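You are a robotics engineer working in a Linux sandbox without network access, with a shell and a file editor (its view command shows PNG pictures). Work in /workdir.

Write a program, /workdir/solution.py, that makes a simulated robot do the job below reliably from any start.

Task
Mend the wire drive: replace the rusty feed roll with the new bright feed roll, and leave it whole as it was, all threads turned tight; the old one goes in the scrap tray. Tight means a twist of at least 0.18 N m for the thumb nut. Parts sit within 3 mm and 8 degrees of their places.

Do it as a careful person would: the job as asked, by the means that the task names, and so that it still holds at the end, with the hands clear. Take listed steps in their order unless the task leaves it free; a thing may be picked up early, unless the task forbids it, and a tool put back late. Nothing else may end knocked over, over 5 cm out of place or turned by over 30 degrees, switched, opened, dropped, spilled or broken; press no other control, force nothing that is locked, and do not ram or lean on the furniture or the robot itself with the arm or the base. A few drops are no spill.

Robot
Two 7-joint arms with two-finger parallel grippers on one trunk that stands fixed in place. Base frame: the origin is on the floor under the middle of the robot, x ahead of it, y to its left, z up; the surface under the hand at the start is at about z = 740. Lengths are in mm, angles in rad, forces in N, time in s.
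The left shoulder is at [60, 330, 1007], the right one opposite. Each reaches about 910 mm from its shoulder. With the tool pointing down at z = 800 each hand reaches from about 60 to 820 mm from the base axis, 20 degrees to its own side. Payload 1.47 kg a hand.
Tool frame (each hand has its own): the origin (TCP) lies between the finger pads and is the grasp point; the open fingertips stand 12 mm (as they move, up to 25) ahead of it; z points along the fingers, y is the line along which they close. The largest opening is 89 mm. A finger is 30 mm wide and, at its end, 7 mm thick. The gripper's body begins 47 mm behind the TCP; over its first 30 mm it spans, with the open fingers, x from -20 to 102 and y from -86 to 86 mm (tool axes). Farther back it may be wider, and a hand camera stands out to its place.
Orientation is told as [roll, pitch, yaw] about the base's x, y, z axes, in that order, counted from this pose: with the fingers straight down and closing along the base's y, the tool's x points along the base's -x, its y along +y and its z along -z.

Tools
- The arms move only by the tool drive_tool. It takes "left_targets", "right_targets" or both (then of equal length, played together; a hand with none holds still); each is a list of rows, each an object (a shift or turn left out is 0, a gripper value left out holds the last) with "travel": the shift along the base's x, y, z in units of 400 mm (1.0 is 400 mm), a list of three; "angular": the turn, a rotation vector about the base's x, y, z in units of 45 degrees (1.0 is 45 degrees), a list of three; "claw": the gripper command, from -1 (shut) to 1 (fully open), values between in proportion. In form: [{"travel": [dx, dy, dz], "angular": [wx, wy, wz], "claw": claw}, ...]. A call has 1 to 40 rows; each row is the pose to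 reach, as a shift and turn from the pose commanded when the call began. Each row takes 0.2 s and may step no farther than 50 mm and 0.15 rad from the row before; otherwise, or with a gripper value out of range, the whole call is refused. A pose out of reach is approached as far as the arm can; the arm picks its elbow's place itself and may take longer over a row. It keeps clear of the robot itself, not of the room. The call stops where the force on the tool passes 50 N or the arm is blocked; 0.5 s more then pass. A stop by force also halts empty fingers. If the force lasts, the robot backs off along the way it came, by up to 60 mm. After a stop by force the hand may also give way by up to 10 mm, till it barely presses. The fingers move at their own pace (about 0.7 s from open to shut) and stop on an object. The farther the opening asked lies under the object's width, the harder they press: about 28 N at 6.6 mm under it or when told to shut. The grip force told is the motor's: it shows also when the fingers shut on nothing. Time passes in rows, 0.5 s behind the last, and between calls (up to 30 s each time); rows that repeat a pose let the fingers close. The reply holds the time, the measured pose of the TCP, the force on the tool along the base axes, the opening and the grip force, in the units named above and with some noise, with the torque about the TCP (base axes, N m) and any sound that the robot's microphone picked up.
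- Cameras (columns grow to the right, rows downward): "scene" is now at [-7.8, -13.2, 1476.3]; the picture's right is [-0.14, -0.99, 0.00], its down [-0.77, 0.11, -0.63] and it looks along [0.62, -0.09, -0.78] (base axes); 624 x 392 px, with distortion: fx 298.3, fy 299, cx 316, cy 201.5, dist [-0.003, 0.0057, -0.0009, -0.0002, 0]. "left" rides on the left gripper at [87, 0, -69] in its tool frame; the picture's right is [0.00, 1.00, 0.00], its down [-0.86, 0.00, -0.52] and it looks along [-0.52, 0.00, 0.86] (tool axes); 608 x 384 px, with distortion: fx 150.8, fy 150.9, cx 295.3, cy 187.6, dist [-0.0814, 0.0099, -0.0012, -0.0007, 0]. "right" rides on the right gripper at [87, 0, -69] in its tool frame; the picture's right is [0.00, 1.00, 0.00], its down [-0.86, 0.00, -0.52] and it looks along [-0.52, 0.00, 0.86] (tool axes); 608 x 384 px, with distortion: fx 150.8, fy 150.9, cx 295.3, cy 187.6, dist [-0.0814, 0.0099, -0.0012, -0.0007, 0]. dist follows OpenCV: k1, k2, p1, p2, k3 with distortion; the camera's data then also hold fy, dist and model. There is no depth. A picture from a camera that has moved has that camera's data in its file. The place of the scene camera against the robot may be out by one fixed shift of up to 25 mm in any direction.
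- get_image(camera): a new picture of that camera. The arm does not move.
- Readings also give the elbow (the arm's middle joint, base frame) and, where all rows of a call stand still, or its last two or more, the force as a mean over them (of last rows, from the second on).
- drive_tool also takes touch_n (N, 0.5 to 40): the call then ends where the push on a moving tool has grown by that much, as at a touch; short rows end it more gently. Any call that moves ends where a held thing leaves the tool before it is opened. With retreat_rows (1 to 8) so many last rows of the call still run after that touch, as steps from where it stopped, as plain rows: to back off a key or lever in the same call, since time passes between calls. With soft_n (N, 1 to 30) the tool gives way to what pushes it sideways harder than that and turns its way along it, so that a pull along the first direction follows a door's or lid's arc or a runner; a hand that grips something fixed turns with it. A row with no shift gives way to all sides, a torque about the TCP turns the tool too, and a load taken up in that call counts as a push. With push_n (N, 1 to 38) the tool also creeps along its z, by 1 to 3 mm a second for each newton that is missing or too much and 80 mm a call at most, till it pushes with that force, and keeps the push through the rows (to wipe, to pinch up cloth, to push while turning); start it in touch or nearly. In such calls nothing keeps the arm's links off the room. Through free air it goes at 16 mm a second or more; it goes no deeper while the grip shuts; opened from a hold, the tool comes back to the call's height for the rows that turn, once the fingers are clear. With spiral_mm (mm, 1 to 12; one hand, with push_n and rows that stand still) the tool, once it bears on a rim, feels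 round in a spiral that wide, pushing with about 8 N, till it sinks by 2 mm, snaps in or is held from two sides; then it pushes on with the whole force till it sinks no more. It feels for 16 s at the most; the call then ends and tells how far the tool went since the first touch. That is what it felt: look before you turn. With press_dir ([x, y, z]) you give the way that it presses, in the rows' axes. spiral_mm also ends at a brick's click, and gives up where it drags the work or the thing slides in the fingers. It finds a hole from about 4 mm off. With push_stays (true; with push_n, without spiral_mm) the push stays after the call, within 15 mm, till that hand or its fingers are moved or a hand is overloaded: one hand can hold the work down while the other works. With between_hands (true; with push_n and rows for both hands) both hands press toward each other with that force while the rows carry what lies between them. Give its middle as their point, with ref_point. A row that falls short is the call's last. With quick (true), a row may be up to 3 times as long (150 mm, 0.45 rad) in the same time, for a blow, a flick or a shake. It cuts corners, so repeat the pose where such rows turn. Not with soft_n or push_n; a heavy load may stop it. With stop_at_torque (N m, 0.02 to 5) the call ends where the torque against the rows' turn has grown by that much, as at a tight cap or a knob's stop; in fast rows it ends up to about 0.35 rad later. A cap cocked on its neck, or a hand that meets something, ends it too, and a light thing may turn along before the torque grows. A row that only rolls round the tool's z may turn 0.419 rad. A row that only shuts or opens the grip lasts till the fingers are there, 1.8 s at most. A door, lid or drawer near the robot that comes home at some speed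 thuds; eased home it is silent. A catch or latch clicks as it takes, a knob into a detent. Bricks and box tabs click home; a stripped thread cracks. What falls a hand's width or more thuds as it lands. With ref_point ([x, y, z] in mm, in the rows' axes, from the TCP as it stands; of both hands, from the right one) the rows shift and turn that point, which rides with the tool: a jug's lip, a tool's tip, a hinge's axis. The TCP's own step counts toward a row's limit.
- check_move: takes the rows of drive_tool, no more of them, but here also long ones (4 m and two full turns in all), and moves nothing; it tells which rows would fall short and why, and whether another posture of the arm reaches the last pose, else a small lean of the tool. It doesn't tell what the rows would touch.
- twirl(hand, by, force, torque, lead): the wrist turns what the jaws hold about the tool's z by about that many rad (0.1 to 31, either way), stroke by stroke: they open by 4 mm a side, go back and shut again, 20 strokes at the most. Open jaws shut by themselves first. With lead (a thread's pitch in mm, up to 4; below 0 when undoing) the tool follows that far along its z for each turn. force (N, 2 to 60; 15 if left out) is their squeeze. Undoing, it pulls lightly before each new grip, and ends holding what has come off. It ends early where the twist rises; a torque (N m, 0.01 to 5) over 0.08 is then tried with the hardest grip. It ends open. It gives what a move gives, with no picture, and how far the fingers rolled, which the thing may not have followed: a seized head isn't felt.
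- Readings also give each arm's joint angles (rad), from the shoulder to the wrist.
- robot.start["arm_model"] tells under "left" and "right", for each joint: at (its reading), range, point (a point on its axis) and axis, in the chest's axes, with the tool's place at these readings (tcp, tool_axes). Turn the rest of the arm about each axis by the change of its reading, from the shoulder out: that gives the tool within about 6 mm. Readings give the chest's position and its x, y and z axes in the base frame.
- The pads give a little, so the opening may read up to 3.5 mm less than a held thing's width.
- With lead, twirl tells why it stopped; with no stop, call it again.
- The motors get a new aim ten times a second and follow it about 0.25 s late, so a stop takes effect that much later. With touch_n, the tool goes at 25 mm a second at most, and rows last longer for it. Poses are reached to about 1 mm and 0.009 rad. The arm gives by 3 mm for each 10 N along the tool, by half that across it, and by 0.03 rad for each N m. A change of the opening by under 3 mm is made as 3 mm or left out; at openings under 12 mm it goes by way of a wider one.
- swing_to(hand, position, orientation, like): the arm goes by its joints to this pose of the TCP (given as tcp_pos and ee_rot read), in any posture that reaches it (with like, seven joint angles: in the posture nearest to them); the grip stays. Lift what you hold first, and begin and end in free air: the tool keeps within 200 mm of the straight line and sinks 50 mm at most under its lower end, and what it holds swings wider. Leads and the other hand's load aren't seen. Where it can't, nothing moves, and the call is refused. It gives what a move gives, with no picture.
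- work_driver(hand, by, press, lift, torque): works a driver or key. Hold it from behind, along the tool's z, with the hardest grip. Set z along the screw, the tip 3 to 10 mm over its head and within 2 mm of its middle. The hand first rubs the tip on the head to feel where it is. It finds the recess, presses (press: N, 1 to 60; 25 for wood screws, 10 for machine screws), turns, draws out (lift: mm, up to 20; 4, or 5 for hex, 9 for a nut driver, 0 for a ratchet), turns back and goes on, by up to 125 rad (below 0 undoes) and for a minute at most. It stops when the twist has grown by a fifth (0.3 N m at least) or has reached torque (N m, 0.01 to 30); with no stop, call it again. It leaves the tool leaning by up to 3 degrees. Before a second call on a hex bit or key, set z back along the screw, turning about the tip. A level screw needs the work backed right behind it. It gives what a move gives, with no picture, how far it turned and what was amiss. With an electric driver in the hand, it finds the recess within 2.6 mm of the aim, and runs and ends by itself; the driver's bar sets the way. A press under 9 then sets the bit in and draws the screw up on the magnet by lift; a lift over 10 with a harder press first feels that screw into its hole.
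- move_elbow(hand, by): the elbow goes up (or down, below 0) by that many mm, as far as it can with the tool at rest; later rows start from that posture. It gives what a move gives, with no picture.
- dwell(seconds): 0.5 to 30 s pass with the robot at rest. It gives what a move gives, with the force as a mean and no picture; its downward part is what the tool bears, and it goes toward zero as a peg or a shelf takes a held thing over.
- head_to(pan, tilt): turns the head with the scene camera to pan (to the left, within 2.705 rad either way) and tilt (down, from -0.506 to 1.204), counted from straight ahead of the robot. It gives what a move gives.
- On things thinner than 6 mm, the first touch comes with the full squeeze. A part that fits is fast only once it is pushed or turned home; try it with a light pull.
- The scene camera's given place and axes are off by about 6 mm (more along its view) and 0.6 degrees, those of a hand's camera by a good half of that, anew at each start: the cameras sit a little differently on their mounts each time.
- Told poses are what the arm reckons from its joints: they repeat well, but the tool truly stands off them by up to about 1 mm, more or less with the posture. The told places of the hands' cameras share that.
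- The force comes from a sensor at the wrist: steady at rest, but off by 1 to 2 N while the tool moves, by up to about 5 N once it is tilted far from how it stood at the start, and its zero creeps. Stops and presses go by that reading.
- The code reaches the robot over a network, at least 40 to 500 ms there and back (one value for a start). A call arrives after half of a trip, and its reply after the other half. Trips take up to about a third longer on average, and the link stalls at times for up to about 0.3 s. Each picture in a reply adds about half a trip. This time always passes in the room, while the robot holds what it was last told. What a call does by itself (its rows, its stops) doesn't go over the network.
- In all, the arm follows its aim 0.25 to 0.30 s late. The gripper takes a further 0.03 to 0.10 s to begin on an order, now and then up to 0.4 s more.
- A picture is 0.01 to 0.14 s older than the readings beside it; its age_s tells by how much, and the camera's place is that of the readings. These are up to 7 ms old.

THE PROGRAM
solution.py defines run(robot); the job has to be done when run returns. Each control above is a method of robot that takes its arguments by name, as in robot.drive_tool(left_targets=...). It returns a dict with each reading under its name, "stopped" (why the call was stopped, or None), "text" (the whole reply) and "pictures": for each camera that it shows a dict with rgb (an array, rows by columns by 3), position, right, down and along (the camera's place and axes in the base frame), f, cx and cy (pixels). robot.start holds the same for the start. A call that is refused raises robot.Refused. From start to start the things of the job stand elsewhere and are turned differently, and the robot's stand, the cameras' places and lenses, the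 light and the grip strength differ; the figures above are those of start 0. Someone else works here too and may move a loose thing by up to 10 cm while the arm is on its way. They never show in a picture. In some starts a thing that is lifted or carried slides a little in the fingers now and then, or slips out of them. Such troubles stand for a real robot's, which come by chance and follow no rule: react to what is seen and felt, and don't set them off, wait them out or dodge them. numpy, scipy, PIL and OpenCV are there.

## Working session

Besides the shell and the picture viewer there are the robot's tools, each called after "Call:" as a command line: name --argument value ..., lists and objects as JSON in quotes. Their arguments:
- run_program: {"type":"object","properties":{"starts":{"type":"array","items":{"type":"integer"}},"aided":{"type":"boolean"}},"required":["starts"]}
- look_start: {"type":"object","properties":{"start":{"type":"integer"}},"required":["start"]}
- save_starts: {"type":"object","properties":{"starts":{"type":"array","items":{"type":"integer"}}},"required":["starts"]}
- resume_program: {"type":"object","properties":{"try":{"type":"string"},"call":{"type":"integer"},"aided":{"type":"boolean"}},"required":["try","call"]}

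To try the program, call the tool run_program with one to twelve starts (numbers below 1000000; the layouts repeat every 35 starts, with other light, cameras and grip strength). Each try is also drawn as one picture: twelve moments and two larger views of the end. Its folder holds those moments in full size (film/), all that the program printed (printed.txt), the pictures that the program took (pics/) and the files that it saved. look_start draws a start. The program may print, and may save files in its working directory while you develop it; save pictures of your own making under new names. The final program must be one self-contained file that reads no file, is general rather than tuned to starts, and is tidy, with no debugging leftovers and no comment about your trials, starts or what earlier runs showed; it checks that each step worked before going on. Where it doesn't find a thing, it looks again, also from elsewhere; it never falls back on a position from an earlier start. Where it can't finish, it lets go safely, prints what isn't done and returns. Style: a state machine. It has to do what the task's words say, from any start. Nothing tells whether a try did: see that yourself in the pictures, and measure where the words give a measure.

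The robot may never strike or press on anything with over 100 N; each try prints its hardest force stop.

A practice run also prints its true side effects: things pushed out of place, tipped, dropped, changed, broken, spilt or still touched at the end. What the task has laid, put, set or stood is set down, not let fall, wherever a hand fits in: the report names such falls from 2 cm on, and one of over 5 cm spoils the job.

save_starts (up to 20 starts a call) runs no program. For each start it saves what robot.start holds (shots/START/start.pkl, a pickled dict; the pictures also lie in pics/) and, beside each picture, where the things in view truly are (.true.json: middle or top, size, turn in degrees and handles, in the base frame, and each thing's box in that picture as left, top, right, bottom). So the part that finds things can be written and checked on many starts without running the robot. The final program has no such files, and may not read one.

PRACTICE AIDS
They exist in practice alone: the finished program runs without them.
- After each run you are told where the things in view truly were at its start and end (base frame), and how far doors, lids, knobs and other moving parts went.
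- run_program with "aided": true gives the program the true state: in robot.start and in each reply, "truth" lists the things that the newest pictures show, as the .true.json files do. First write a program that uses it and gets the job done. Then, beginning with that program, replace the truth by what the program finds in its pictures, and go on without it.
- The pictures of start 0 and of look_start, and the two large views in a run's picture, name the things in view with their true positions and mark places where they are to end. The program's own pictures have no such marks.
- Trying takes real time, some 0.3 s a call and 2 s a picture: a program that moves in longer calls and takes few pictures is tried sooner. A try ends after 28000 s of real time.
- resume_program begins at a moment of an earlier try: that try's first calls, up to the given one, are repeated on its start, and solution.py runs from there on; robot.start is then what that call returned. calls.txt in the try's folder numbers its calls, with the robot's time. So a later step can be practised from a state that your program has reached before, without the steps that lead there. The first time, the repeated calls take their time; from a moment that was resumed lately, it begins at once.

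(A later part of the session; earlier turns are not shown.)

```bash
cd /workdir && cat src/c_hand.py
```

```text
# --------------------------------------------------------------------------------------- moving

class Trouble(Exception):
    """A step did not work as it should."""


class Dropped(Trouble):
    """The part has left the fingers."""


class Link:
    """The robot, and its latest readings."""

    def __init__(self, robot):
        self.robot, self.readings = robot, robot.start

    def call(self, control, **arguments):
        try:
            reply = getattr(self.robot, control)(**arguments)
        except self.robot.Refused as refusal:
            raise Trouble(f'{control} was refused: {refusal}') from refusal
        if 'left_tcp_pos' in reply:
            self.readings = reply
        return reply

    def picture(self, camera):
        return self.call('get_image', camera=camera)['pictures'][camera]


def row(shift=(0, 0, 0), turn=0.0, opening=None):
    """A row of drive_tool. The turn is an angle about the vertical, or a rotation vector."""
    angular = turn if np.ndim(turn) else (0, 0, turn)
    entry = {'travel': [float(v) / 400 for v in shift], 'angular': [float(v) / (np.pi / 4) for v in angular]}
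    if opening is not None:
        entry['claw'] = float(np.clip(opening / 44.4 - 1, -1, 1))
    return entry


def turning_rows(turn, rise=0.0):
    """Rows that only roll the tool, as it rises by so much."""
    shares = np.linspace(0, 1, int(abs(turn) / 0.41) + 2)[1:]
    return [row((0, 0, share * rise), share * turn) for share in shares]


def attitude(yaw, lean):
    """The tool's turn from straight down: a yaw, then a lean given as a level rotation vector."""
    return Rotation.from_rotvec([*lean, 0]) * Rotation.from_rotvec([0, 0, yaw])


def pitched(yaw, pitch):
    """The lean that pitches the tool about the line along which it closes, its camera upward."""
    return turned([0, pitch], yaw)


def hand_boxes(opening):
    """The room that a hand takes, from its TCP, at a yaw of 0."""
    return (Box(30, opening + 15, -FINGER, -8), Box(32, opening + 28, -8, 8), Box(36, opening + 60, 8, 35),
            Box(44, opening + 90, 35, 80), Box(90, 56, 45, 100, x=-62), disc(120, 75, 300))


@lru_cache
def hand_hull(opening):
    return np.vstack([box.hull() for box in hand_boxes(opening)])


def hand_points(opening, tcp, yaw, pitch=0.0):
    return attitude(yaw, pitched(yaw, pitch)).apply(hand_hull(opening)) + tcp


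class Hand:
    """One arm. aim, yaw and lean are the pose that its tool was last told."""

    STIFFNESS = 1.6         # N for each mm that the aim lies under the tool
    ARM, WRIST = 723, 276   # from the shoulder to the wrist at full stretch, and from there to the TCP
    WRIST_RANGE = 2.7       # the last joint is used this far either way
    POSTURE = [0.0, -0.7, 0.0, 2.3, 0.0, 1.5, -1.5]     # elbow up, all joints far from their ends

    def __init__(self, link, name):
        self.link, self.name = link, name
        self.side = 1 if name == 'left' else -1
        self.shoulder = np.array([60.0, 330.0 * self.side, 1007.0])
        self.berth = np.array([330.0, 320.0 * self.side, 1080.0])
        self.mount, self.camera_offsets = np.zeros(6), []
        self.aim, self.yaw, self.lean = np.zeros(3), 0.0, np.zeros(2)
        self.arrivals = 0           # since the aim was last taken from a reading
        self.parked = False
        self.strained = False       # whether a pose has been out of reach since it was last parked
        self.load = None                # the part in the fingers
        self.load_offset = np.zeros(2)  # of its middle from the TCP, at a yaw of 0
        self.askew = False              # whether it is held in some other way than upright

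    def reading(self, key):
        return np.array(self.link.readings[f'{self.name}_{key}'], float)

    @property
    def position(self):
        return self.reading('tcp_pos')

    @property
    def pose(self):
        return np.append(self.aim, self.yaw)

    @property
    def rotation(self):
        return Rotation.from_euler('xyz', self.reading('ee_rot')).as_matrix() @ np.diag([-1.0, 1, -1])

    @property
    def axis(self):
        """The way that the fingers were told to point."""
        return attitude(self.yaw, self.lean).apply([0, 0, -1])

    @property
    def width(self):
        return float(self.reading('width'))

    @property
    def push(self):
        """The upward force on the tool."""
        return self.reading('wrist_force')[2]

    @property
    def camera_offset(self):
        """How far the camera's told place lies off, along the base axes."""
        return np.mean(self.camera_offsets, 0)

    @property
    def load_box(self):
        """The room that the held part takes, from the TCP, at a yaw of 0."""
        kind = self.load.kind
        if self.askew:
            return disc(kind.length + 20 + 2 * np.linalg.norm(self.load_offset), -FINGER - kind.height - 12, 0)
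        return kind.body[0].at([0, 0, QUARTER], -kind.hang)

    def reach(self, z):
        """How far from the shoulder the upright tool can stand at a height."""
        return np.sqrt(self.ARM ** 2 - (z + self.WRIST - self.shoulder[2]) ** 2)

    def reaches(self, tcp, axis):
        return np.linalg.norm(tcp - self.WRIST * axis - self.shoulder) < self.ARM

    def spare_reach(self, point):
        return self.reach(TABLE + 100) - gap(point, self.shoulder)

    def serves(self, point):
        """Whether the hand gets to a point with ease, and clear of the other one at its berth."""
        return self.spare_reach(point) > 20 and gap(point, self.berth * [1, -1, 1]) > 250

    def within_reach(self, point, z):
        """The point at a height, drawn toward the shoulder as far as needed."""
        share = min(1, self.reach(z) / gap(point, self.shoulder))
        return np.append(self.shoulder[:2] + share * (point[:2] - self.shoulder[:2]), z)

    def middle_yaw(self, point):
        """The yaw in the middle of the wrist's range over a point."""
        return np.arctan2(point[1] - self.shoulder[1], point[0] - self.shoulder[0]) + self.side * np.pi

    def can_turn_to(self, yaw, point):
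        return abs(yaw - self.middle_yaw(point)) < self.WRIST_RANGE + 0.2

    def wrist_limits(self):
        """The least and the greatest yaw that the wrist allows where it is."""
        middle = self.yaw - self.side * self.reading('joint angles')[6]
        return middle - self.WRIST_RANGE, middle + self.WRIST_RANGE

    @property
    def twisted(self):
        """Whether the arm has got into a posture that leaves it little room to move."""
        joints = self.reading('joint angles')
        return self.strained or abs(joints[0]) > 1.4 or joints[5] < 0.2

    def look(self):
        picture = self.link.picture(self.name)
        self.camera_offsets.append(picture['position'] - (self.position + self.rotation @ [87, 0, -69]))
        return View(picture, self)

    def take_reading(self, near_yaw):
        """Take the measured pose as the one last told."""
        turn = Rotation.from_euler('xyz', self.reading('ee_rot'))
        self.yaw = near_yaw + wrapped(2 * np.arctan2(*turn.as_quat()[2:]) - near_yaw)
        self.lean = (turn * attitude(-self.yaw, (0, 0))).as_rotvec()[:2]
        self.aim, self.arrivals = self.position, 1

    def park(self):
        """Swing up and aside, out of the scene camera's and the other arm's way."""
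        if not self.parked:
            self.aim, self.yaw = self.berth, self.side * QUARTER
            self.lean, self.arrivals = np.zeros(2), 10
            self.link.call('swing_to', hand=self.name, position=list(self.aim), orientation=[0, 0, self.yaw],
                           like=self.POSTURE)
            if np.linalg.norm(self.position - self.aim) > 10:
                self.take_reading(self.yaw)
                raise Trouble(f'the {self.name} arm did not get to its rest')
            self.parked, self.strained = True, False

    def drive(self, rows, shift=(0, 0, 0), turn=0.0, lean=None, **options):
        """Play rows that end at that shift, turn and lean. Returns whether the call was stopped."""
        self.parked = False
        reply = self.link.call('drive_tool', **{f'{self.name}_targets': rows}, **options)
        stopped, shift = reply['stopped'], np.array(shift, float)
        short = 'out of reach' in reply['text']
        self.strained |= short
        if stopped and 'touch_n' in options and 'on the row' in reply['text'] and not turn:
            self.aim = self.aim + shift * np.dot(self.position - self.aim, shift) / np.dot(shift, shift)
            self.arrivals = min(self.arrivals, 3)
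        elif stopped or short:
            self.take_reading(self.yaw + turn / 2)
        else:
            self.aim, self.yaw = self.aim + shift, self.yaw + turn
            self.lean = self.lean if lean is None else lean
        if self.load and self.width < (5 if self.askew else self.load.kind.upright.width - 5):
            raise Dropped(f'the {self.load.name} has left the fingers')
        if short or (stopped and not options):
            raise Trouble(f'the {self.name} arm was stopped: {stopped or "out of reach"}')
        return bool(stopped)

    def line(self, target, yaw=None, opening=None, lean=None, step=45.0, rest=0, **options):
        """Move in a straight line. Returns whether the move was stopped."""
        shift, turn = target - self.aim, 0.0 if yaw is None else yaw - self.yaw
        tip = np.zeros(2) if lean is None else lean - self.lean
        count = np.ceil(max(np.linalg.norm(shift) / step, np.hypot(turn, np.linalg.norm(tip)) / 0.14, 1))
        undo = attitude(self.yaw, self.lean).inv()
        rows = [row(t * shift, (attitude(self.yaw + t * turn, self.lean + t * tip) * undo).as_rotvec(), opening)
                for t in np.linspace(0, 1, int(min(count, 40 - rest)) + 1)[1:]]
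        return self.drive(rows + rows[-1:] * rest, shift, turn, self.lean + tip, **options)

    def arrive(self, target):
        """Check that a move through free air has ended at its target, and make up for what is missing."""
        for _ in range(3):
            miss = self.position - target
            if np.linalg.norm(miss) < 2.5:
                self.arrivals += 1
                self.aim = target + miss / self.arrivals * (self.arrivals < 6)
                return
            self.aim, self.arrivals = self.position, 1
            self.line(target, rest=1)
        raise Trouble(f'the {self.name} hand does not get to {target.round()}')

    def go(self, target, yaw=None, opening=None, lean=(0, 0)):
        """Move in a straight line through free air."""
        self.line(target, yaw, opening, np.array(lean, float), rest=1)
        self.arrive(target)

    def follow(self, poses, opening=None):
        """Move upright through free air from one [x, y, z, yaw] to the next, resting briefly at each.

        The fingers take the new opening once the first pose is reached.
        """
        if self.lean.any():
            self.go(poses[0][:3])
        track = [(self.pose, None)]
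        for index, pose in enumerate(poses):
            last = track[-1][0]
            length, turn = np.linalg.norm((pose - last)[:3]), abs(pose - last)[3]
            count = int(np.ceil(max(length / (30 if self.load else 45), turn / (0.14 if length > 0.3 else 0.41)) - 0.01))
            if count or pose is poses[-1]:
                track += [(between, opening if index else None) for between in [*np.linspace(last, pose, count + 1)[1:], pose]]
        for first in range(1, len(track), 40):
            steps = [(pose - self.pose, claw) for pose, claw in track[first:first + 40]]
            self.drive([row(step[:3], step[3], claw) for step, claw in steps], steps[-1][0][:3], steps[-1][0][3])
        self.arrive(poses[-1][:3])

    def roll_to(self, yaw):
        turn = yaw - self.yaw
        if abs(turn) > 1e-3:
            rows = turning_rows(turn)
            self.drive(rows + rows[-1:], turn=turn)

    def steady(self, point):
        """Take out what is left between the tool and a point that it was sent over."""
        for _ in range(2):
            miss = np.append(self.position[:2] - point[:2], 0)
            if np.linalg.norm(miss) > 0.8:
                self.line(self.aim - 0.7 * miss, rest=1)

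    def feel(self, target, force):
        """Go slowly to a point. Returns whether something met with that force stopped it."""
        return np.linalg.norm(target - self.aim) > 0.5 and self.line(target, step=4, touch_n=force)

    def feel_to(self, z, force):
        return self.feel(np.append(self.aim[:2], z), force)

    def grip(self, opening):
        self.drive([row(opening=opening)])

    def grasp(self, part, askew=False):
        opening = self.width
        self.grip(0)
        width = self.width
        if not (7 < width < opening - 2 if askew else abs(width - part.kind.upright.width) < 3):
            self.grip(opening)
            raise Trouble(f'the fingers shut to {width} mm on the {part.name}')
        self.load, self.askew, part.place = part, askew, Place.HAND

    def release(self, place):
        part, self.load = self.load, None
        part.place = place
        self.grip(self.width + 13 if self.askew else part.kind.opening)

    def press(self, force, rows=None, turn=0.0, **options):
        """Push down with a force, standing still or through rows, then take the push off again.

        Returns the reply's text.
        """
        idle = self.push
        self.drive(rows or [row()] * 3, turn=turn, push_n=force, **options)
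        report = self.link.readings['text']
        for _ in range(4):
            self.aim = self.position
            if self.push - idle < 1.5:
                break
            self.line(self.aim + [0, 0, (self.push - idle) / self.STIFFNESS], rest=2)
        self.aim, self.arrivals = self.position, 1
        return report
```

```bash
cd /workdir && sed -n 1,420p src/d_job.py
```

```text
# -------------------------------------------------------------------------------------- the job

PITCH = 1.25 / (2 * np.pi)      # of the nuts' thread, for each rad
THREAD = 38                     # rad from a nut's first turn until it is tight
TIGHT = 0.30                    # N m aimed at
TIGHT_ENOUGH = 0.22             # N m: what the task asks, and the sensor's noise
LOOK_HEIGHT = 55                # above the grasp, for the last look at a part
PORCH = -105                    # x in front of the drive where parts are raised and lowered
STEEPEST = 1.05                 # pitch at which the hand still clears the table
TRIES = 10                      # troubles put up with for each part


class State(Enum):
    LOCATE = auto()
    SURVEY = auto()
    NEXT = auto()
    UNSCREW = auto()
    TAKE_OFF = auto()
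    LAY = auto()
    SCRAP = auto()
    FIND = auto()
    PICK = auto()
    SEAT = auto()
    SCREW = auto()
    SNAP = auto()
    RECOVER = auto()
    SEARCH = auto()
    RESCUE = auto()
    SET_DOWN = auto()
    GIVE_UP = auto()
    FINISH = auto()
    END = auto()


class Job:
    """The state machine. Each state is the method of its name, which returns the next state."""

    def __init__(self, robot):
        self.link = Link(robot)
        self.hands = [Hand(self.link, 'left'), Hand(self.link, 'right')]
        self.worker = self.hand = self.hands[0]     # the hand that works on the drive, and the one in use
        self.drive = self.tray = None               # their poses
        self.guard = Part('finger guard', GUARD, (GUARD_X, 0))
        self.nuts = [Part(f'{side} thumb nut', NUT, (0, y)) for side, y in zip(('left', 'right'), AXLES)]
        self.parts = [self.guard, *self.nuts]
        self.steps = None                           # (part, where it has to go) still to do, once surveyed
        self.righting = (0.0, 0.0)                  # pitch and sideways lean for setting down a part held askew
        self.bad_spots = []
        self.felt_axles = {}
        self.troubles = Counter()                   # for each part

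    def run(self):
        state = State.LOCATE
        while state is not State.END:
            try:
                state = getattr(self, state.name.lower())()
            except Trouble as trouble:
                print(f'{state.name}: {trouble}')
                self.troubles[self.part] += 1
                if isinstance(trouble, Dropped):
                    self.lose(self.hand.load)
                    self.hand.load = None
                state = State.RECOVER if self.tries < TRIES else State.GIVE_UP if self.tries < TRIES + 3 else State.END
        self.report()

    def report(self):
        if self.steps is None:
            print('Not done: the drive was not made out, and nothing was touched.')
        for part, goal in self.steps or ():
            print(f'Not done: {part.name}, {goal.name.lower()}.')

    # Where things are.

    @property
    def part(self):
        return self.steps[0][0] if self.steps else None

    @property
    def goal(self):
        return self.steps[0][1]

    @property
    def tries(self):
        return self.troubles[self.part]

    def home(self, part):
        """The pose of a part's place on the drive."""
        return np.append(self.drive[:2] + turned(part.home, self.drive[2]), self.drive[2])

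    def lose(self, part):
        """Note that a part is somewhere under the fingers."""
        hand = self.hand
        middle = (hand.position + FINGER * hand.axis)[:2] + turned(hand.load_offset, hand.yaw)
        part.place, part.pose, part.misses = Place.LOST, np.append(middle, hand.yaw - np.pi), []

    def obstacles(self, but=None):
        """All that stands on the table in front of the leaflet."""
        boxes = [box.at(self.drive, TABLE) for box in DRIVE_BODY] + [box.at(self.tray, TABLE) for box in TRAY_BODY]
        for part in self.parts:
            if part is not but and part.place in (Place.DRIVE, Place.FITTED):
                boxes += [box.at(self.home(part), TABLE + part.kind.seat) for box in part.kind.body]
            elif part is not but and part.place is Place.TABLE:
                boxes += [box.at(part.pose, TABLE) for box in part.kind.body]
        return boxes

    def surroundings(self, but=None):
        return self.obstacles(but) + [box.at(self.drive, TABLE) for box in LEAFLET]

    def sightings(self, views, part, centre, half, anyhow=False):
        """Where the views show a part upright on the table, or lying anyhow on anything; best first."""
        kind, others, table = part.kind, self.surroundings(but=part), TABLE_TOP.at(self.drive, TABLE)
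        rests, areas = kind.rests[:1], [(centre, (half, half), (TABLE,))]
        if anyhow:
            rests, areas = kind.rests, [(centre, (half, half), (TABLE, TABLE + 6)), *self.ledges(part, centre, half)]

        def borne(pose, z):
            """Whether something is right under it, and nothing is in its way."""
            near = [(box.distance(pose), box.top - z) for box in (table, *others)]
            return (any(away < 0.3 * kind.length and -9 < rise < 7 for away, rise in near)
                    and not any(away < 0.3 * kind.body[0].size_x and rise > 7 + max(away, 0) for away, rise in near))
        found = []
        for rest, (middle, extent, heights) in product(rests, areas):
            peaks = detect(views, rest.blobs, middle, extent, heights, part.pose[2] + np.array(rest.yaws), others,
                           3 if kind is GUARD else 2)
            found += [Sighting(score * 0.6 ** part.missed_at(pose), rest, pose, z)
                      for score, pose, z in peaks if borne(pose, z)]
        return sorted(found, key=lambda sighting: -sighting.score)

    def ledges(self, part, centre, half):
        """The parts of a square where something could lie above the table: (middle, extent, heights)."""
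        tops = [(self.drive + [25, 0, 0], (85, 115), np.arange(88 if part is self.guard else 60, 110, 7))]
        if self.guard.place is Place.TABLE:
            tops.append((self.guard.pose, (100, 100), np.array([GUARD.body[0].top])))
        for middle, extent, heights in tops:
            low = np.maximum(middle[:2] - extent, np.subtract(centre[:2], half))
            high = np.minimum(middle[:2] + extent, np.add(centre[:2], half))
            if (low < high).all():
                yield (low + high) / 2, (high - low) / 2, TABLE + heights

    def find_tray(self):
        """Measure the tray's pose from above. Returns how far it has been moved."""
        view = self.hand.look()
        trays = detect([view], TRAY_BLOBS, self.tray, (150, 150), yaws=np.arange(-3, 3) * np.pi / 6, step=3)
        if not trays or trays[0][0] < 0.7:
            raise Trouble('the scrap tray is not where it was')
        pose = fit([view], lambda pose: [[('red', TRAY.at(pose, TABLE))]], trays[0][1],
                   np.array([10, 10, 0.3]), (8, 4, 2))[0]
        moved, self.tray = gap(pose, self.tray), pose
        return moved

    def settle_drive(self):
        """Correct the drive's pose by where its axles have been felt."""
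        if len(self.felt_axles) == 2:
            left, right = (self.felt_axles[nut] for nut in self.nuts)
            self.drive = np.append((left + right) / 2, np.arctan2(right[0] - left[0], left[1] - right[1]))

    # Getting about.

    def route(self, start, point, z, yaw, opening):
        """Poses that lead the hand in use over all that is in its way to a point, and to a height if one is given.

        A load is kept low. The wrist turns at the end that is farther from the leaflet.
        """
        hand, here, there = self.hand, start[[0, 1, 3]], np.append(point[:2], yaw)
        if gap(here, there) < 15 and abs(yaw - start[3]) < 0.2 and not hand.lean.round(1).any():
            return [start, np.insert(there, 2, z or start[2])]
        boxes, cruise = hand_boxes(opening), TABLE + 85
        if hand.load:
            boxes, cruise = (*boxes, hand.load_box), TABLE - hand.load_box.foot + 25
        on_the_way = np.clip(yaw - start[3], *np.array([-0.14, 0.14]) * (1 + gap(here, there) / 45))
        legs = [here, here, there, there]
        if here[0] < there[0]:
            legs[1] = np.append(here[:2], yaw - on_the_way)
        else:
            legs[2] = np.append(there[:2], here[2] + on_the_way)
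        obstacles = self.obstacles()
        cruise = max(cruise, *(passing_height(boxes, a, b, obstacles) for a, b in zip(legs, legs[1:])))
        heights = [cruise] * 4 if hand.load else [max(cruise, start[2])] * 2 + [max(cruise, z)] * 2
        poses = [np.append(hand.within_reach(leg, height), leg[2]) for leg, height in zip(legs, heights)]
        return poses + [np.insert(there, 2, z or cruise)]

    def travel(self, point, z, yaw, opening=None):
        hand = self.hand
        hand.follow(self.route(hand.pose, point, z, yaw, max(hand.width, opening or 0)), opening)

    def bring(self, pose, z, yaw):
        """Take the held part's middle over a pose; it passes to and from the drive by its front."""
        hand, deck = self.hand, DECK.at(self.drive)
        point, poses = pose[:2] - turned(hand.load_offset, yaw), [hand.pose]
        leaving, entering = deck.distance(hand.aim) < 0, deck.distance(point) < 0
        if leaving != entering:
            porch = self.drive[:2] + turned([PORCH, hand.load.home[1]], self.drive[2])
            poses = self.route(hand.pose, porch, None, hand.yaw if leaving else yaw, hand.width)
        hand.follow(poses + self.route(poses[-1], point, z, yaw, hand.width))

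    def look_round(self, point, z):
        """Views of a point from four sides, from a height or from as near it as is safe."""
        self.use(self.hand_for(point, self.hand))
        hand, views = self.hand, []
        stand = hand.within_reach(np.clip(point[:2], [330, -np.inf], [self.drive[0], np.inf]), max(z, TABLE + 180))
        z = max(z, passing_height(hand_boxes(89), [*stand[:2], 0], [*stand[:2], 2 * np.pi], self.obstacles()))
        yaws = hand.middle_yaw(stand) + (np.arange(4) - 1.5) * QUARTER
        for yaw in yaws if hand.yaw < yaws.mean() else yaws[::-1]:
            self.travel(stand, z, yaw, 89)
            views.append(hand.look())
        return views

    def use(self, hand):
        """Change to a hand, or let the one in use unwind its shoulder if it needs to."""
        if hand is not self.hand or (hand.twisted and not hand.load):
            self.withdraw()
            self.hand = hand

    def withdraw(self):
        """Take the hand in use clear of the work and park it."""
        hand = self.hand
        if not hand.parked:
            try:
                self.travel((420, 280 * hand.side), 960, hand.side * QUARTER)
            except Trouble:
                if hand.aim[2] < TABLE + 165:
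                    raise
            hand.park()

    def hand_for(self, point, wanted):
        """The wanted hand if it serves the point, else the one that reaches it best."""
        return wanted if wanted.serves(point) else max(self.hands, key=lambda hand: hand.spare_reach(point))

    def hand_for_goal(self):
        return self.hand_for(self.tray, self.worker) if self.goal is Place.TRAY else self.worker

    # Choosing grasps and spots.

    def opening_for(self, part):
        """The opening for taking a part from the table."""
        return part.kind.opening + 10

    def plan_pick(self, part):
        """The yaw at which the hand in use best takes an upright part from the table, and its room there."""
        hand, kind = self.hand, part.kind
        usual, tcp = hand.side * QUARTER, np.append(part.pose[:2], TABLE + kind.hang)
        if kind.round:
            yaws = usual + np.arange(-24, 25) * np.pi / 12
        else:
            yaws = usual + wrapped(part.pose[2], np.pi) + np.arange(-2, 3) * np.pi
        obstacles = self.surroundings(but=part)
        rooms = {yaw: clearance(hand_points(self.opening_for(part), tcp, yaw), obstacles)
                 for yaw in yaws if hand.can_turn_to(yaw, tcp)}
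        return max(rooms.items(), key=lambda entry: min(entry[1], 15) - 2 * abs(entry[0] - usual))

    @staticmethod
    def approach(tcp, yaw, pitch):
        """The point in free air from which a pitched tool advances on a TCP, and the way that it points."""
        axis = attitude(yaw, pitched(yaw, pitch)).apply([0, 0, -1])
        return tcp + axis * max(TABLE + 155 - tcp[2], 50) / axis[2], axis

    def plan_rescue(self, part):
        """The best grasp on a part that lies astray: TCP, yaw, pitch, opening, and the turn that it can give."""
        hand, seen, rest = self.hand, part.seen, part.seen.rest
        obstacles = [box for box in self.surroundings(but=part) if box.distance(seen.pose) < 250]
        obstacles.append(TABLE_TOP.at(self.drive, TABLE))
        middle, grasps = hand.middle_yaw(seen.pose), []
        pitches = {0.0, 0.3, -0.3, 0.6, -0.6, min(0.0, STEEPEST - rest.turn)}
        for repeat, about, pitch in product(range(rest.alike), (np.pi, 0), pitches):
            frame = seen.pose[2] + 2 * np.pi * repeat / rest.alike
            yaw = middle + wrapped(frame + about + QUARTER * (not rest.turn) - middle)
            turn = rest.turn if about and pitch + rest.turn < STEEPEST + 0.01 else 0
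            grip = np.append(seen.pose[:2] + turned(rest.grip[:2], frame), seen.z + rest.grip[2])
            if not hand.can_turn_to(yaw, grip) or not hand.reaches(*self.approach(grip, yaw, pitch)):
                continue
            for shift, bite, slack in product((0, 8, -8), (BITE, 2), (16, 9)):
                tcp = grip + attitude(yaw, pitched(yaw, pitch)).apply([shift, 0, FINGER - bite])
                cost = (2 * (turn < rest.turn) + abs(pitch) + 0.1 * abs(yaw - middle)
                        + 0.05 * abs(shift) + 0.2 * (BITE - bite) + 0.1 * (16 - slack))
                grasps.append((cost, tcp, yaw, pitch, rest.width + slack, turn))
        best, merit = None, -6
        for cost, tcp, yaw, pitch, opening, turn in sorted(grasps, key=lambda grasp: grasp[0]):
            if 4 - cost <= merit:
                break
            room = min(clearance(hand_points(opening, tcp, yaw, pitch), obstacles), 4)
            if room - cost > merit:
                best, merit = (tcp, yaw, pitch, opening, turn), room - cost
        if best is None:
            raise Trouble(f'the fingers have no room at the {part.name}')
        return best

    def room_at(self, part, pose):
        """How far a part on the table keeps from other things, and from the way to the drive."""
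        lane = Box(100, 110, 0, 5, 30, x=PORCH).at(self.drive, TABLE)
        rim = lifted(part.kind.body[0].at(pose).outline(15)[0], TABLE)
        return clearance(rim, [*self.surroundings(but=part), *self.bad_spots, lane])

    def free_spot(self, part, hands, points, margin=55):
        """The nearest pose on the table that these hands serve, with room for a part and for points round it."""
        obstacles = self.surroundings(but=part)
        spots = self.drive[:2] + turned(grid((-170, 0), (180, 380), 15).reshape(-1, 2), self.drive[2])

        def effort(spot):
            cramp = sum(max(hand.spare_reach(spot) - 280, 0) for hand in hands)
            return gap(spot, self.hand.aim) + 4 * cramp
        for spot in sorted(spots, key=effort):
            pose = np.append(spot, self.drive[2])
            if (all(hand.serves(spot) and 30 < hand.spare_reach(spot) < 430 for hand in hands)
                    and self.room_at(part, pose) > margin and clearance(points + [*spot, 0], obstacles) > 15):
                return pose
        if margin > 25:
            return self.free_spot(part, hands, points, margin - 15)
        raise Trouble(f'there is no free spot for the {part.name}')

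    # Working on the drive.

    def over_part(self, part):
        """Lower the open hand round a part that is on the drive."""
        hand, kind, home = self.hand, part.kind, self.home(part)
        z = TABLE + kind.seat + kind.hang
        self.travel(home, TABLE + max(kind.seat + kind.height, 116) + 34, home[2] + hand.side * QUARTER, kind.opening)
        hand.steady(home)
        hand.load_offset = np.zeros(2)
        if hand.feel_to(z, 6) and hand.position[2] > z + 2:
            raise Trouble(f'the fingers met something above the {part.name}')

    def lift_off(self, part):
        hand, kind = self.hand, part.kind
        if hand.feel_to(TABLE + kind.seat + kind.hang + kind.entry + 6, 15):
            hand.feel_to(TABLE + kind.seat + kind.hang, 4)
            hand.release(Place.DRIVE)
            raise Trouble(f'the {part.name} does not come off')
        return State.NEXT

    def holds(self):
        """Whether the held part resists a light pull."""
        hand = self.hand
        start, idle = hand.aim, hand.push
        hand.line(start + [0, 0, 3.5], rest=3)
        holds = idle - hand.push > 2.5 and hand.position[2] < start[2] + 2.5
        hand.line(start)
        return holds

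    def regrip(self, yaw):
        """Open, turn the wrist to a yaw, and shut on the nut again."""
        hand, nut = self.hand, self.part
        hand.release(Place.DRIVE)
        if hand.lean.any():
            hand.line(hand.aim, lean=np.zeros(2))
        hand.roll_to(yaw)
        hand.grasp(nut)

    def tighten(self):
        """Turn the held nut on in small steps while its twist grows. Returns the greatest twist."""
        hand, twists = self.hand, []
        self.regrip(np.mean(hand.wrist_limits()))
        idle = hand.reading('ft_torque')[2]
        while len(twists) < 14 and sum(twist >= TIGHT for twist in twists) < 2:
            hand.drive([row(turn=-0.08)], turn=-0.08)
            twists.append(hand.reading('ft_torque')[2] - idle)
        return max(twists)

    # The states of the job.

    def locate(self):
        """Find the drive and the tray roughly, with the scene camera."""
        self.link.call('dwell', seconds=0.5)
        for hand in self.hands:
            hand.park()
        self.drive = self.tray = None
        for aim in (None, (0, 0.85), (-0.4, 0.85), (0.4, 0.85), (0, 1.1)):
            if aim:
                self.link.call('head_to', pan=aim[0], tilt=aim[1])
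            views = [View(self.link.picture('scene'))]
            drives = detect(views, DRIVE_BLOBS, (600, 0), (300, 450), yaws=np.arange(-5, 6) / 10, step=4)
            trays = detect(views, TRAY_BLOBS, (550, 0), (330, 600), step=4)
            if drives and drives[0][0] > 0.8:
                self.drive = drives[0][1]
            if trays and trays[0][0] > 0.8:
                self.tray = trays[0][1]
            if self.drive is not None and self.tray is not None:
                self.worker = self.hand = max(self.hands, key=lambda hand: hand.spare_reach(self.drive))
                return State.SURVEY
        raise Trouble('the drive or the scrap tray is not to be seen')

    def survey(self):
        """Look at the drive from all sides: its exact pose, which roll is rusty, where the new one lies."""
        hand, side = self.hand, self.hand.side
        stand = self.drive[:2] + [(-15, 0), (-50, 40), (-50, -40)][self.tries % 3]
        self.travel(hand.within_reach(stand, TABLE + 200), TABLE + 200, self.drive[2] + 0.2 * side, 89)
        views = [hand.look()]
        drives = detect(views, DRIVE_BLOBS, self.drive, (90, 90), yaws=self.drive[2] + np.arange(-6, 7) / 25)
        if not drives or drives[0][0] < 0.8:
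            raise Trouble('the hand camera does not see the drive')
        self.drive = drives[0][1]
        for quarters, x, y in ((0.1, -60, -40), (1, -8, 0), (2, -8, 0), (3, -8, 0)):
            self.travel(self.drive[:2] + turned([x, y * side], self.drive[2]), TABLE + 190,
                        self.drive[2] + quarters * side * QUARTER)
            views.append(hand.look())
        self.drive, hand.mount, quality = calibrate(views, self.drive)
        if quality < 0.78 - 0.03 * self.tries:
            raise Trouble('the pictures of the drive do not agree')

        def rustiness(y):
            front = lifted(self.drive[:2] + turned(grid((-17, y), (1, 7), 1), self.drive[2]), TABLE + 77)
            return sum(view.channel('rust', front).mean() for view in views[:2])
        sound_y, rusty_y = sorted(AXLES, key=rustiness)
        if rustiness(rusty_y) < 0.1 + 2 * rustiness(sound_y):
            raise Trouble('neither roll looks rusty')
        cover = [self.guard, *self.nuts, Part('axle bridge', BRIDGE, (0, 0)), Part('spacer', SPACER, (0, rusty_y))]
        rusty = Part('rusty roll', RUSTY_ROLL, (0, rusty_y))
        new = Part('new roll', BRIGHT_ROLL, (0, rusty_y), Place.LOST, self.drive - [150, 0, 0])
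        self.parts = [*cover, Part('sound roll', BRIGHT_ROLL, (0, sound_y)), Part('its spacer', SPACER, (0, sound_y)),
                      rusty, new]
        seen = self.sightings(views, new, new.pose, 400)
        if seen and seen[0].score > 0.8:
            new.place, new.pose = Place.TABLE, seen[0].pose
        self.steps = ([(part, Place.TABLE) for part in [new, *cover]] + [(rusty, Place.TRAY)]
                      + [(part, Place.FITTED) for part in [new, *reversed(cover)]])
        return State.NEXT

    def next(self):
        """Decide what the first open step needs now."""
```

```bash
cd /workdir && sed -n '421,$p' src/d_job.py
```

```text
        part, goal = self.steps[0]
        if part.place is goal:
            print(f'Done: {part.name}, {goal.name.lower()}.')
            self.steps.pop(0)
            return State.NEXT if self.steps else State.FINISH
        if part.place is Place.DRIVE:
            return State.UNSCREW if part.kind is NUT else State.TAKE_OFF
        if part.place is not Place.HAND:
            return {Place.TABLE: State.FIND, Place.ASTRAY: State.RESCUE, Place.LOST: State.SEARCH}[part.place]
        if goal is Place.TABLE or self.hand is not self.hand_for_goal():
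            return State.LAY
        return State.SCRAP if goal is Place.TRAY else State.SEAT

    def take_off(self):
        self.use(self.worker)
        self.over_part(self.part)
        self.hand.grasp(self.part)
        return self.lift_off(self.part)

    def unscrew(self):
        """Centre on a nut by two grips at right angles, turn it until it is free, and lift it off."""
        self.use(self.worker)
        hand, nut = self.hand, self.part
        self.over_part(nut)
        hand.grasp(nut)
        if nut not in self.felt_axles:
            first, across = hand.position[:2], turned([0, 1], hand.yaw)
            self.regrip(hand.yaw + hand.side * QUARTER)
            self.felt_axles[nut] = hand.position[:2] + across * np.dot(first - hand.position[:2], across)
            self.settle_drive()
        hand.line(np.append(self.felt_axles[nut], hand.aim[2]))
        for _ in range(14):
            low, high = hand.wrist_limits()
            self.regrip(low)
            rise = (high - low) * PITCH
            rows = turning_rows(high - low, rise)
            hand.drive(rows + rows[-1:] * 2, (0, 0, rise), high - low)
            if not self.holds():
                return self.lift_off(nut)
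        hand.release(Place.DRIVE)
        raise Trouble(f'the {nut.name} does not come loose')

    def lay(self):
        """Set the held part down on the table, within the reach of the hand that takes it next."""
        hand, part = self.hand, self.part
        kind, hands = part.kind, {hand, self.hand_for_goal()}
        yaw, z = self.drive[2] + hand.side * QUARTER, TABLE + kind.hang
        if kind.round:
            yaw = np.clip(yaw, hand.yaw - 0.6, hand.yaw + 0.6)
        yaws = (yaw, *(self.drive[2] + user.side * QUARTER for user in hands))
        pose = self.free_spot(part, hands, np.vstack([hand_points(kind.opening, [0, 0, z], each) for each in yaws]))
        self.bring(pose, z + 25, yaw)
        if not hand.feel_to(z - 8, 3) or hand.position[2] > z + 8:
            self.bad_spots.append(disc(30, 0, 15).at(pose, TABLE))
            hand.askew, self.righting = True, (0.0, 0.0)
            raise Trouble(f'the {part.name} did not meet the table where it should')
        part.pose, part.misses = np.append(hand.position[:2] + turned(hand.load_offset, yaw), pose[2]), []
        hand.release(Place.TABLE)
        return State.NEXT

    def scrap(self):
        """Set the held roll down in the middle of the tray."""
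        hand, roll = self.hand, self.part
        yaw, z = hand.side * QUARTER, TABLE + TRAY_FLOOR + roll.kind.hang
        self.bring(self.tray, TABLE + 160, yaw)
        if self.find_tray() > 20 or self.hand_for_goal() is not hand:
            return State.NEXT
        self.bring(self.tray, z + 35, yaw + wrapped(self.tray[2], QUARTER))
        if not hand.feel_to(z - 8, 3) or hand.position[2] > z + 10:
            raise Trouble('the roll did not meet the floor of the tray')
        self.lose(roll)
        hand.release(Place.LOST)
        hand.go(np.append(hand.aim[:2], TABLE + 130))
        if self.find_tray() < 15:
            roll.place = Place.TRAY
        return State.NEXT

    def find(self):
        """Look at a part on the table from close above, following it if it has been moved."""
        part, kind = self.part, self.part.kind
        for _ in range(5):
            self.use(self.hand_for(part.pose, self.hand_for_goal()))
            yaw, room = self.plan_pick(part)
            z = TABLE + kind.hang + LOOK_HEIGHT
            if room < 3 or self.hand.spare_reach(part.pose) < 0:
                break
            self.travel(part.pose, z, yaw, self.opening_for(part))
            views = [self.hand.look()]
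            seen = [sighting for sighting in self.sightings(views, part, part.pose, 130) if sighting.score > 0.5]
            if not seen:
                break
            pose = min(seen, key=lambda sighting: gap(sighting.pose, part.pose) - 100 * sighting.score).pose
            exact, _, quality = measure(views, kind, pose, TABLE)
            pose = exact if quality > 0.45 else pose
            shift, turn = gap(pose, part.pose), 0 if kind.round else abs(pose[2] - part.pose[2])
            if shift > 1.5 or turn > 0.03:
                part.pose = pose
            if shift < 12 and turn < 0.12:
                return State.PICK
        part.place = Place.LOST
        raise Trouble(f'the {part.name} does not lie as it did')

    def pick(self):
        hand, part = self.hand, self.part
        kind, z = part.kind, TABLE + part.kind.hang
        yaw = hand.yaw if kind.round else hand.yaw + wrapped(part.pose[2] + QUARTER - hand.yaw, np.pi)
        self.travel(part.pose, TABLE + kind.height + 32, yaw)
        part.place = Place.LOST
        part.misses.append(part.pose)
        if hand.feel_to(z, 5) and hand.position[2] > z + 2:
            raise Trouble(f'the fingers met something above the {part.name}')
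        hand.grasp(part)
        hand.load_offset = turned(part.pose[:2] - hand.position[:2], -yaw) * [1, 0]
        return State.NEXT

    def seat(self):
        """Lower the held part onto its axle or pins, feeling round where it bears on them."""
        hand, part = self.hand, self.part
        kind, home = part.kind, self.home(part)
        z = TABLE + kind.seat + kind.hang
        self.bring(home, z + kind.entry + 10, home[2] + hand.side * QUARTER)
        if kind is NUT:
            z += 7.5
        hand.steady(home[:2] - turned(hand.load_offset, hand.yaw))
        for _ in range(3):
            hand.feel_to(z - 6, 4)
            if hand.position[2] < z + 2.2:
                break
            hand.press(7, spiral_mm=5)
        if hand.position[2] > z + 2.2:
            raise Trouble(f'the {part.name} does not go into place')
        if kind is NUT:
            return State.SCREW
        if kind is GUARD:
            return State.SNAP
        hand.release(Place.FITTED)
        return State.NEXT

    def screw(self):
        """Start the seated nut on its thread, run it down and tighten it."""
        hand, nut = self.hand, self.part
        for _ in range(3):
            low, high = hand.wrist_limits()
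            total = hand.yaw - low
            hand.press(4, turning_rows(-total), -total)
            if self.holds():
                break
            hand.drive(turning_rows(high - low), turn=high - low, stop_at_torque=0.1)
        else:
            raise Trouble(f'the {nut.name} does not take its thread')
        hand.line(np.append(self.felt_axles[nut], hand.aim[2]))
        twist = 0
        while twist < TIGHT_ENOUGH and total < 2 * THREAD:
            low, high = hand.wrist_limits()
            self.regrip(high)
            sink = (low - high) * PITCH
            stopped = hand.drive(turning_rows(low - high, sink), (0, 0, sink), low - high, stop_at_torque=0.15)
            total += high - hand.yaw
            if stopped:
                twist = self.tighten()
        print(f'The {nut.name} was turned by {total:.0f} rad, with {twist:.2f} N m at the end.')
        if twist < TIGHT_ENOUGH or total < 0.8 * THREAD:
            hand.release(Place.DRIVE)
            raise Trouble(f'the {nut.name} is not tight on the bridge')
        hand.release(Place.FITTED)
        return State.NEXT

    def snap(self):
        """Press the seated guard until it snaps onto its pins."""
        hand = self.hand
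        for force in (32, 35, 38):
            if 'snap' in hand.press(force, [row()] * 12) or self.holds():
                hand.release(Place.FITTED)
                return State.NEXT
        raise Trouble('the guard does not snap home')

    def finish(self):
        if self.drive is not None and self.tray is not None:
            self.withdraw()
        return State.END

    # The states for when something has gone wrong.

    def recover(self):
        """Get the hand free after a trouble, to try the step again."""
        hand, part = self.hand, self.part
        if not self.steps:
            return State.LOCATE if self.steps is None else State.FINISH
        if not hand.load and hand.width < part.kind.upright.width:
            hand.grip(part.kind.opening)
        above = hand.within_reach(hand.aim, np.clip(TABLE + 170, hand.aim[2], hand.aim[2] + 60))
        if hand.feel(above, 15) and hand.load:
            self.lose(part)
            hand.release(Place.LOST)
            return State.RECOVER
        return State.NEXT if not hand.load else State.SET_DOWN if hand.askew else State.LAY

    def search(self):
        """Feel for a lost part on its axle if it was lost there, else look for it, farther and farther afield."""
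        part, home = self.part, self.home(self.part)
        if gap(part.pose, home) < 40 and not part.misses:
            part.misses.append(home)
            return State.UNSCREW if part.kind is NUT else State.TAKE_OFF
        stations = [self.drive[:2] + step for step in product((-50, -270), (0, 270, -270, 520, -520))]
        found, looked = [], []
        for count, station in enumerate([part.pose, *sorted(stations, key=lambda point: gap(point, part.pose))]):
            for glimpse in self.sightings(self.look_round(station, TABLE + 200), part, station, 230, True)[:5]:
                if glimpse.score > 0.4 and all(gap(glimpse.pose, point) > 30 for point in looked):
                    looked.append(glimpse.pose)
                    views = self.look_round(glimpse.pose, glimpse.z + part.kind.height + 75)
                    found += [self.examine(views, part, seen)
                              for seen in self.sightings(views, part, glimpse.pose, 35, True)[:3]]
                    found.sort(key=lambda seen: -seen.score)
                    if found and found[0].score > 0.85:
                        return self.take_note(part, found[0])
            if found and found[0].score > max(0.55, 0.7 - 0.04 * count):
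                return self.take_note(part, found[0])
        self.troubles[part] += TRIES // 2
        raise Trouble(f'the {part.name} is not to be found')

    def examine(self, views, part, seen):
        """Check a part that seems to lie flat by its outlines; a nut's rim is lower when it is upside down."""
        if seen.rest is not part.kind.upright:
            return seen
        pose, z, quality = measure(views, part.kind, seen.pose, seen.z, 6)
        seen = replace(seen, score=seen.score * (0.5 + 0.6 * quality))
        if quality < 0.5:
            return seen
        if part.kind is NUT and z < TABLE - NUT_RIM.foot / 2:
            return replace(seen, rest=NUT_HEADLONG, pose=pose, z=TABLE)
        return replace(seen, pose=pose, z=z)

    def take_note(self, part, seen):
        """Note where and how a lost part has been found."""
        part.pose, part.seen, part.place = seen.pose, seen, Place.ASTRAY
        self.use(self.hand_for(seen.pose, self.hand))
        if self.goal is Place.TRAY and TRAY.at(self.tray).distance(seen.pose) < -10:
            part.place = Place.TRAY
        elif (seen.rest is part.kind.upright and abs(seen.z - TABLE) < 3.5 and not part.missed_at(seen.pose)
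              and self.plan_pick(part)[1] > 8 and (self.goal is not Place.TABLE or self.room_at(part, seen.pose) > 10)):
            part.place = Place.TABLE
        return State.NEXT

    def rescue(self):
        """Take up a part that lies astray."""
        hand, part, seen = self.hand, self.part, self.part.seen
        part.place = Place.LOST
        part.misses.append(seen.pose)
        tcp, yaw, pitch, opening, turn = self.plan_rescue(part)
        above = self.approach(tcp, yaw, pitch)[0]
        self.travel(hand.within_reach(above, above[2]), above[2], yaw, opening)
        hand.go(above, lean=pitched(yaw, pitch))
        if hand.feel(tcp, 4) and np.linalg.norm(hand.position - tcp) > 9:
            raise Trouble(f'the fingers met something above the {part.name}')
        hand.grasp(part, askew=True)
        hand.load_offset = turned(seen.pose[:2] - tcp[:2], -yaw) * [0, 1]
        on_edge = not seen.rest.turn and not part.kind.round and hand.width < seen.rest.width - 8
        self.righting = (pitch + turn, 0.45 * on_edge)
        if hand.feel(above, 10):
            self.lose(part)
            hand.release(Place.LOST)
            part.misses.append(seen.pose)
            raise Trouble(f'the {part.name} is caught')
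        return State.SET_DOWN

    def set_down(self):
        """Put a part that is held askew on a free spot, turned as far toward upright as the hand allows."""
        hand, part = self.hand, self.part
        pitch, tip = self.righting
        yaw = hand.middle_yaw(hand.aim) - 1.3 * hand.side        # leaning sideways keeps the wrist bent
        low = np.append(-turned(hand.load_offset, yaw), TABLE + FINGER)
        toppled = disc(part.kind.length + 30, TABLE, TABLE + 1).hull()
        pose = self.free_spot(part, {hand}, np.vstack([hand_points(60, low, yaw, pitch), toppled]))
        self.bring(pose, TABLE - hand.load_box.foot + 25, yaw)
        hand.go(hand.aim, lean=turned([tip, pitch], yaw))
        hand.feel_to(TABLE + 15, 3)
        self.lose(part)
        hand.release(Place.LOST)
        hand.feel(hand.aim - 50 * hand.axis + [0, 0, 10], 10)
        return State.NEXT

    def give_up(self):
        """Let go of a held part on whatever is under it, and raise the hand."""
        hand = self.hand
        if hand.load:
            hand.feel_to(TABLE + 15, 3)
            hand.release(Place.LOST)
        if not hand.parked:
            hand.feel(hand.within_reach(hand.aim, max(hand.aim[2], TABLE + 170)), 15)
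        return State.FINISH


def run(robot):
    Job(robot).run()
```

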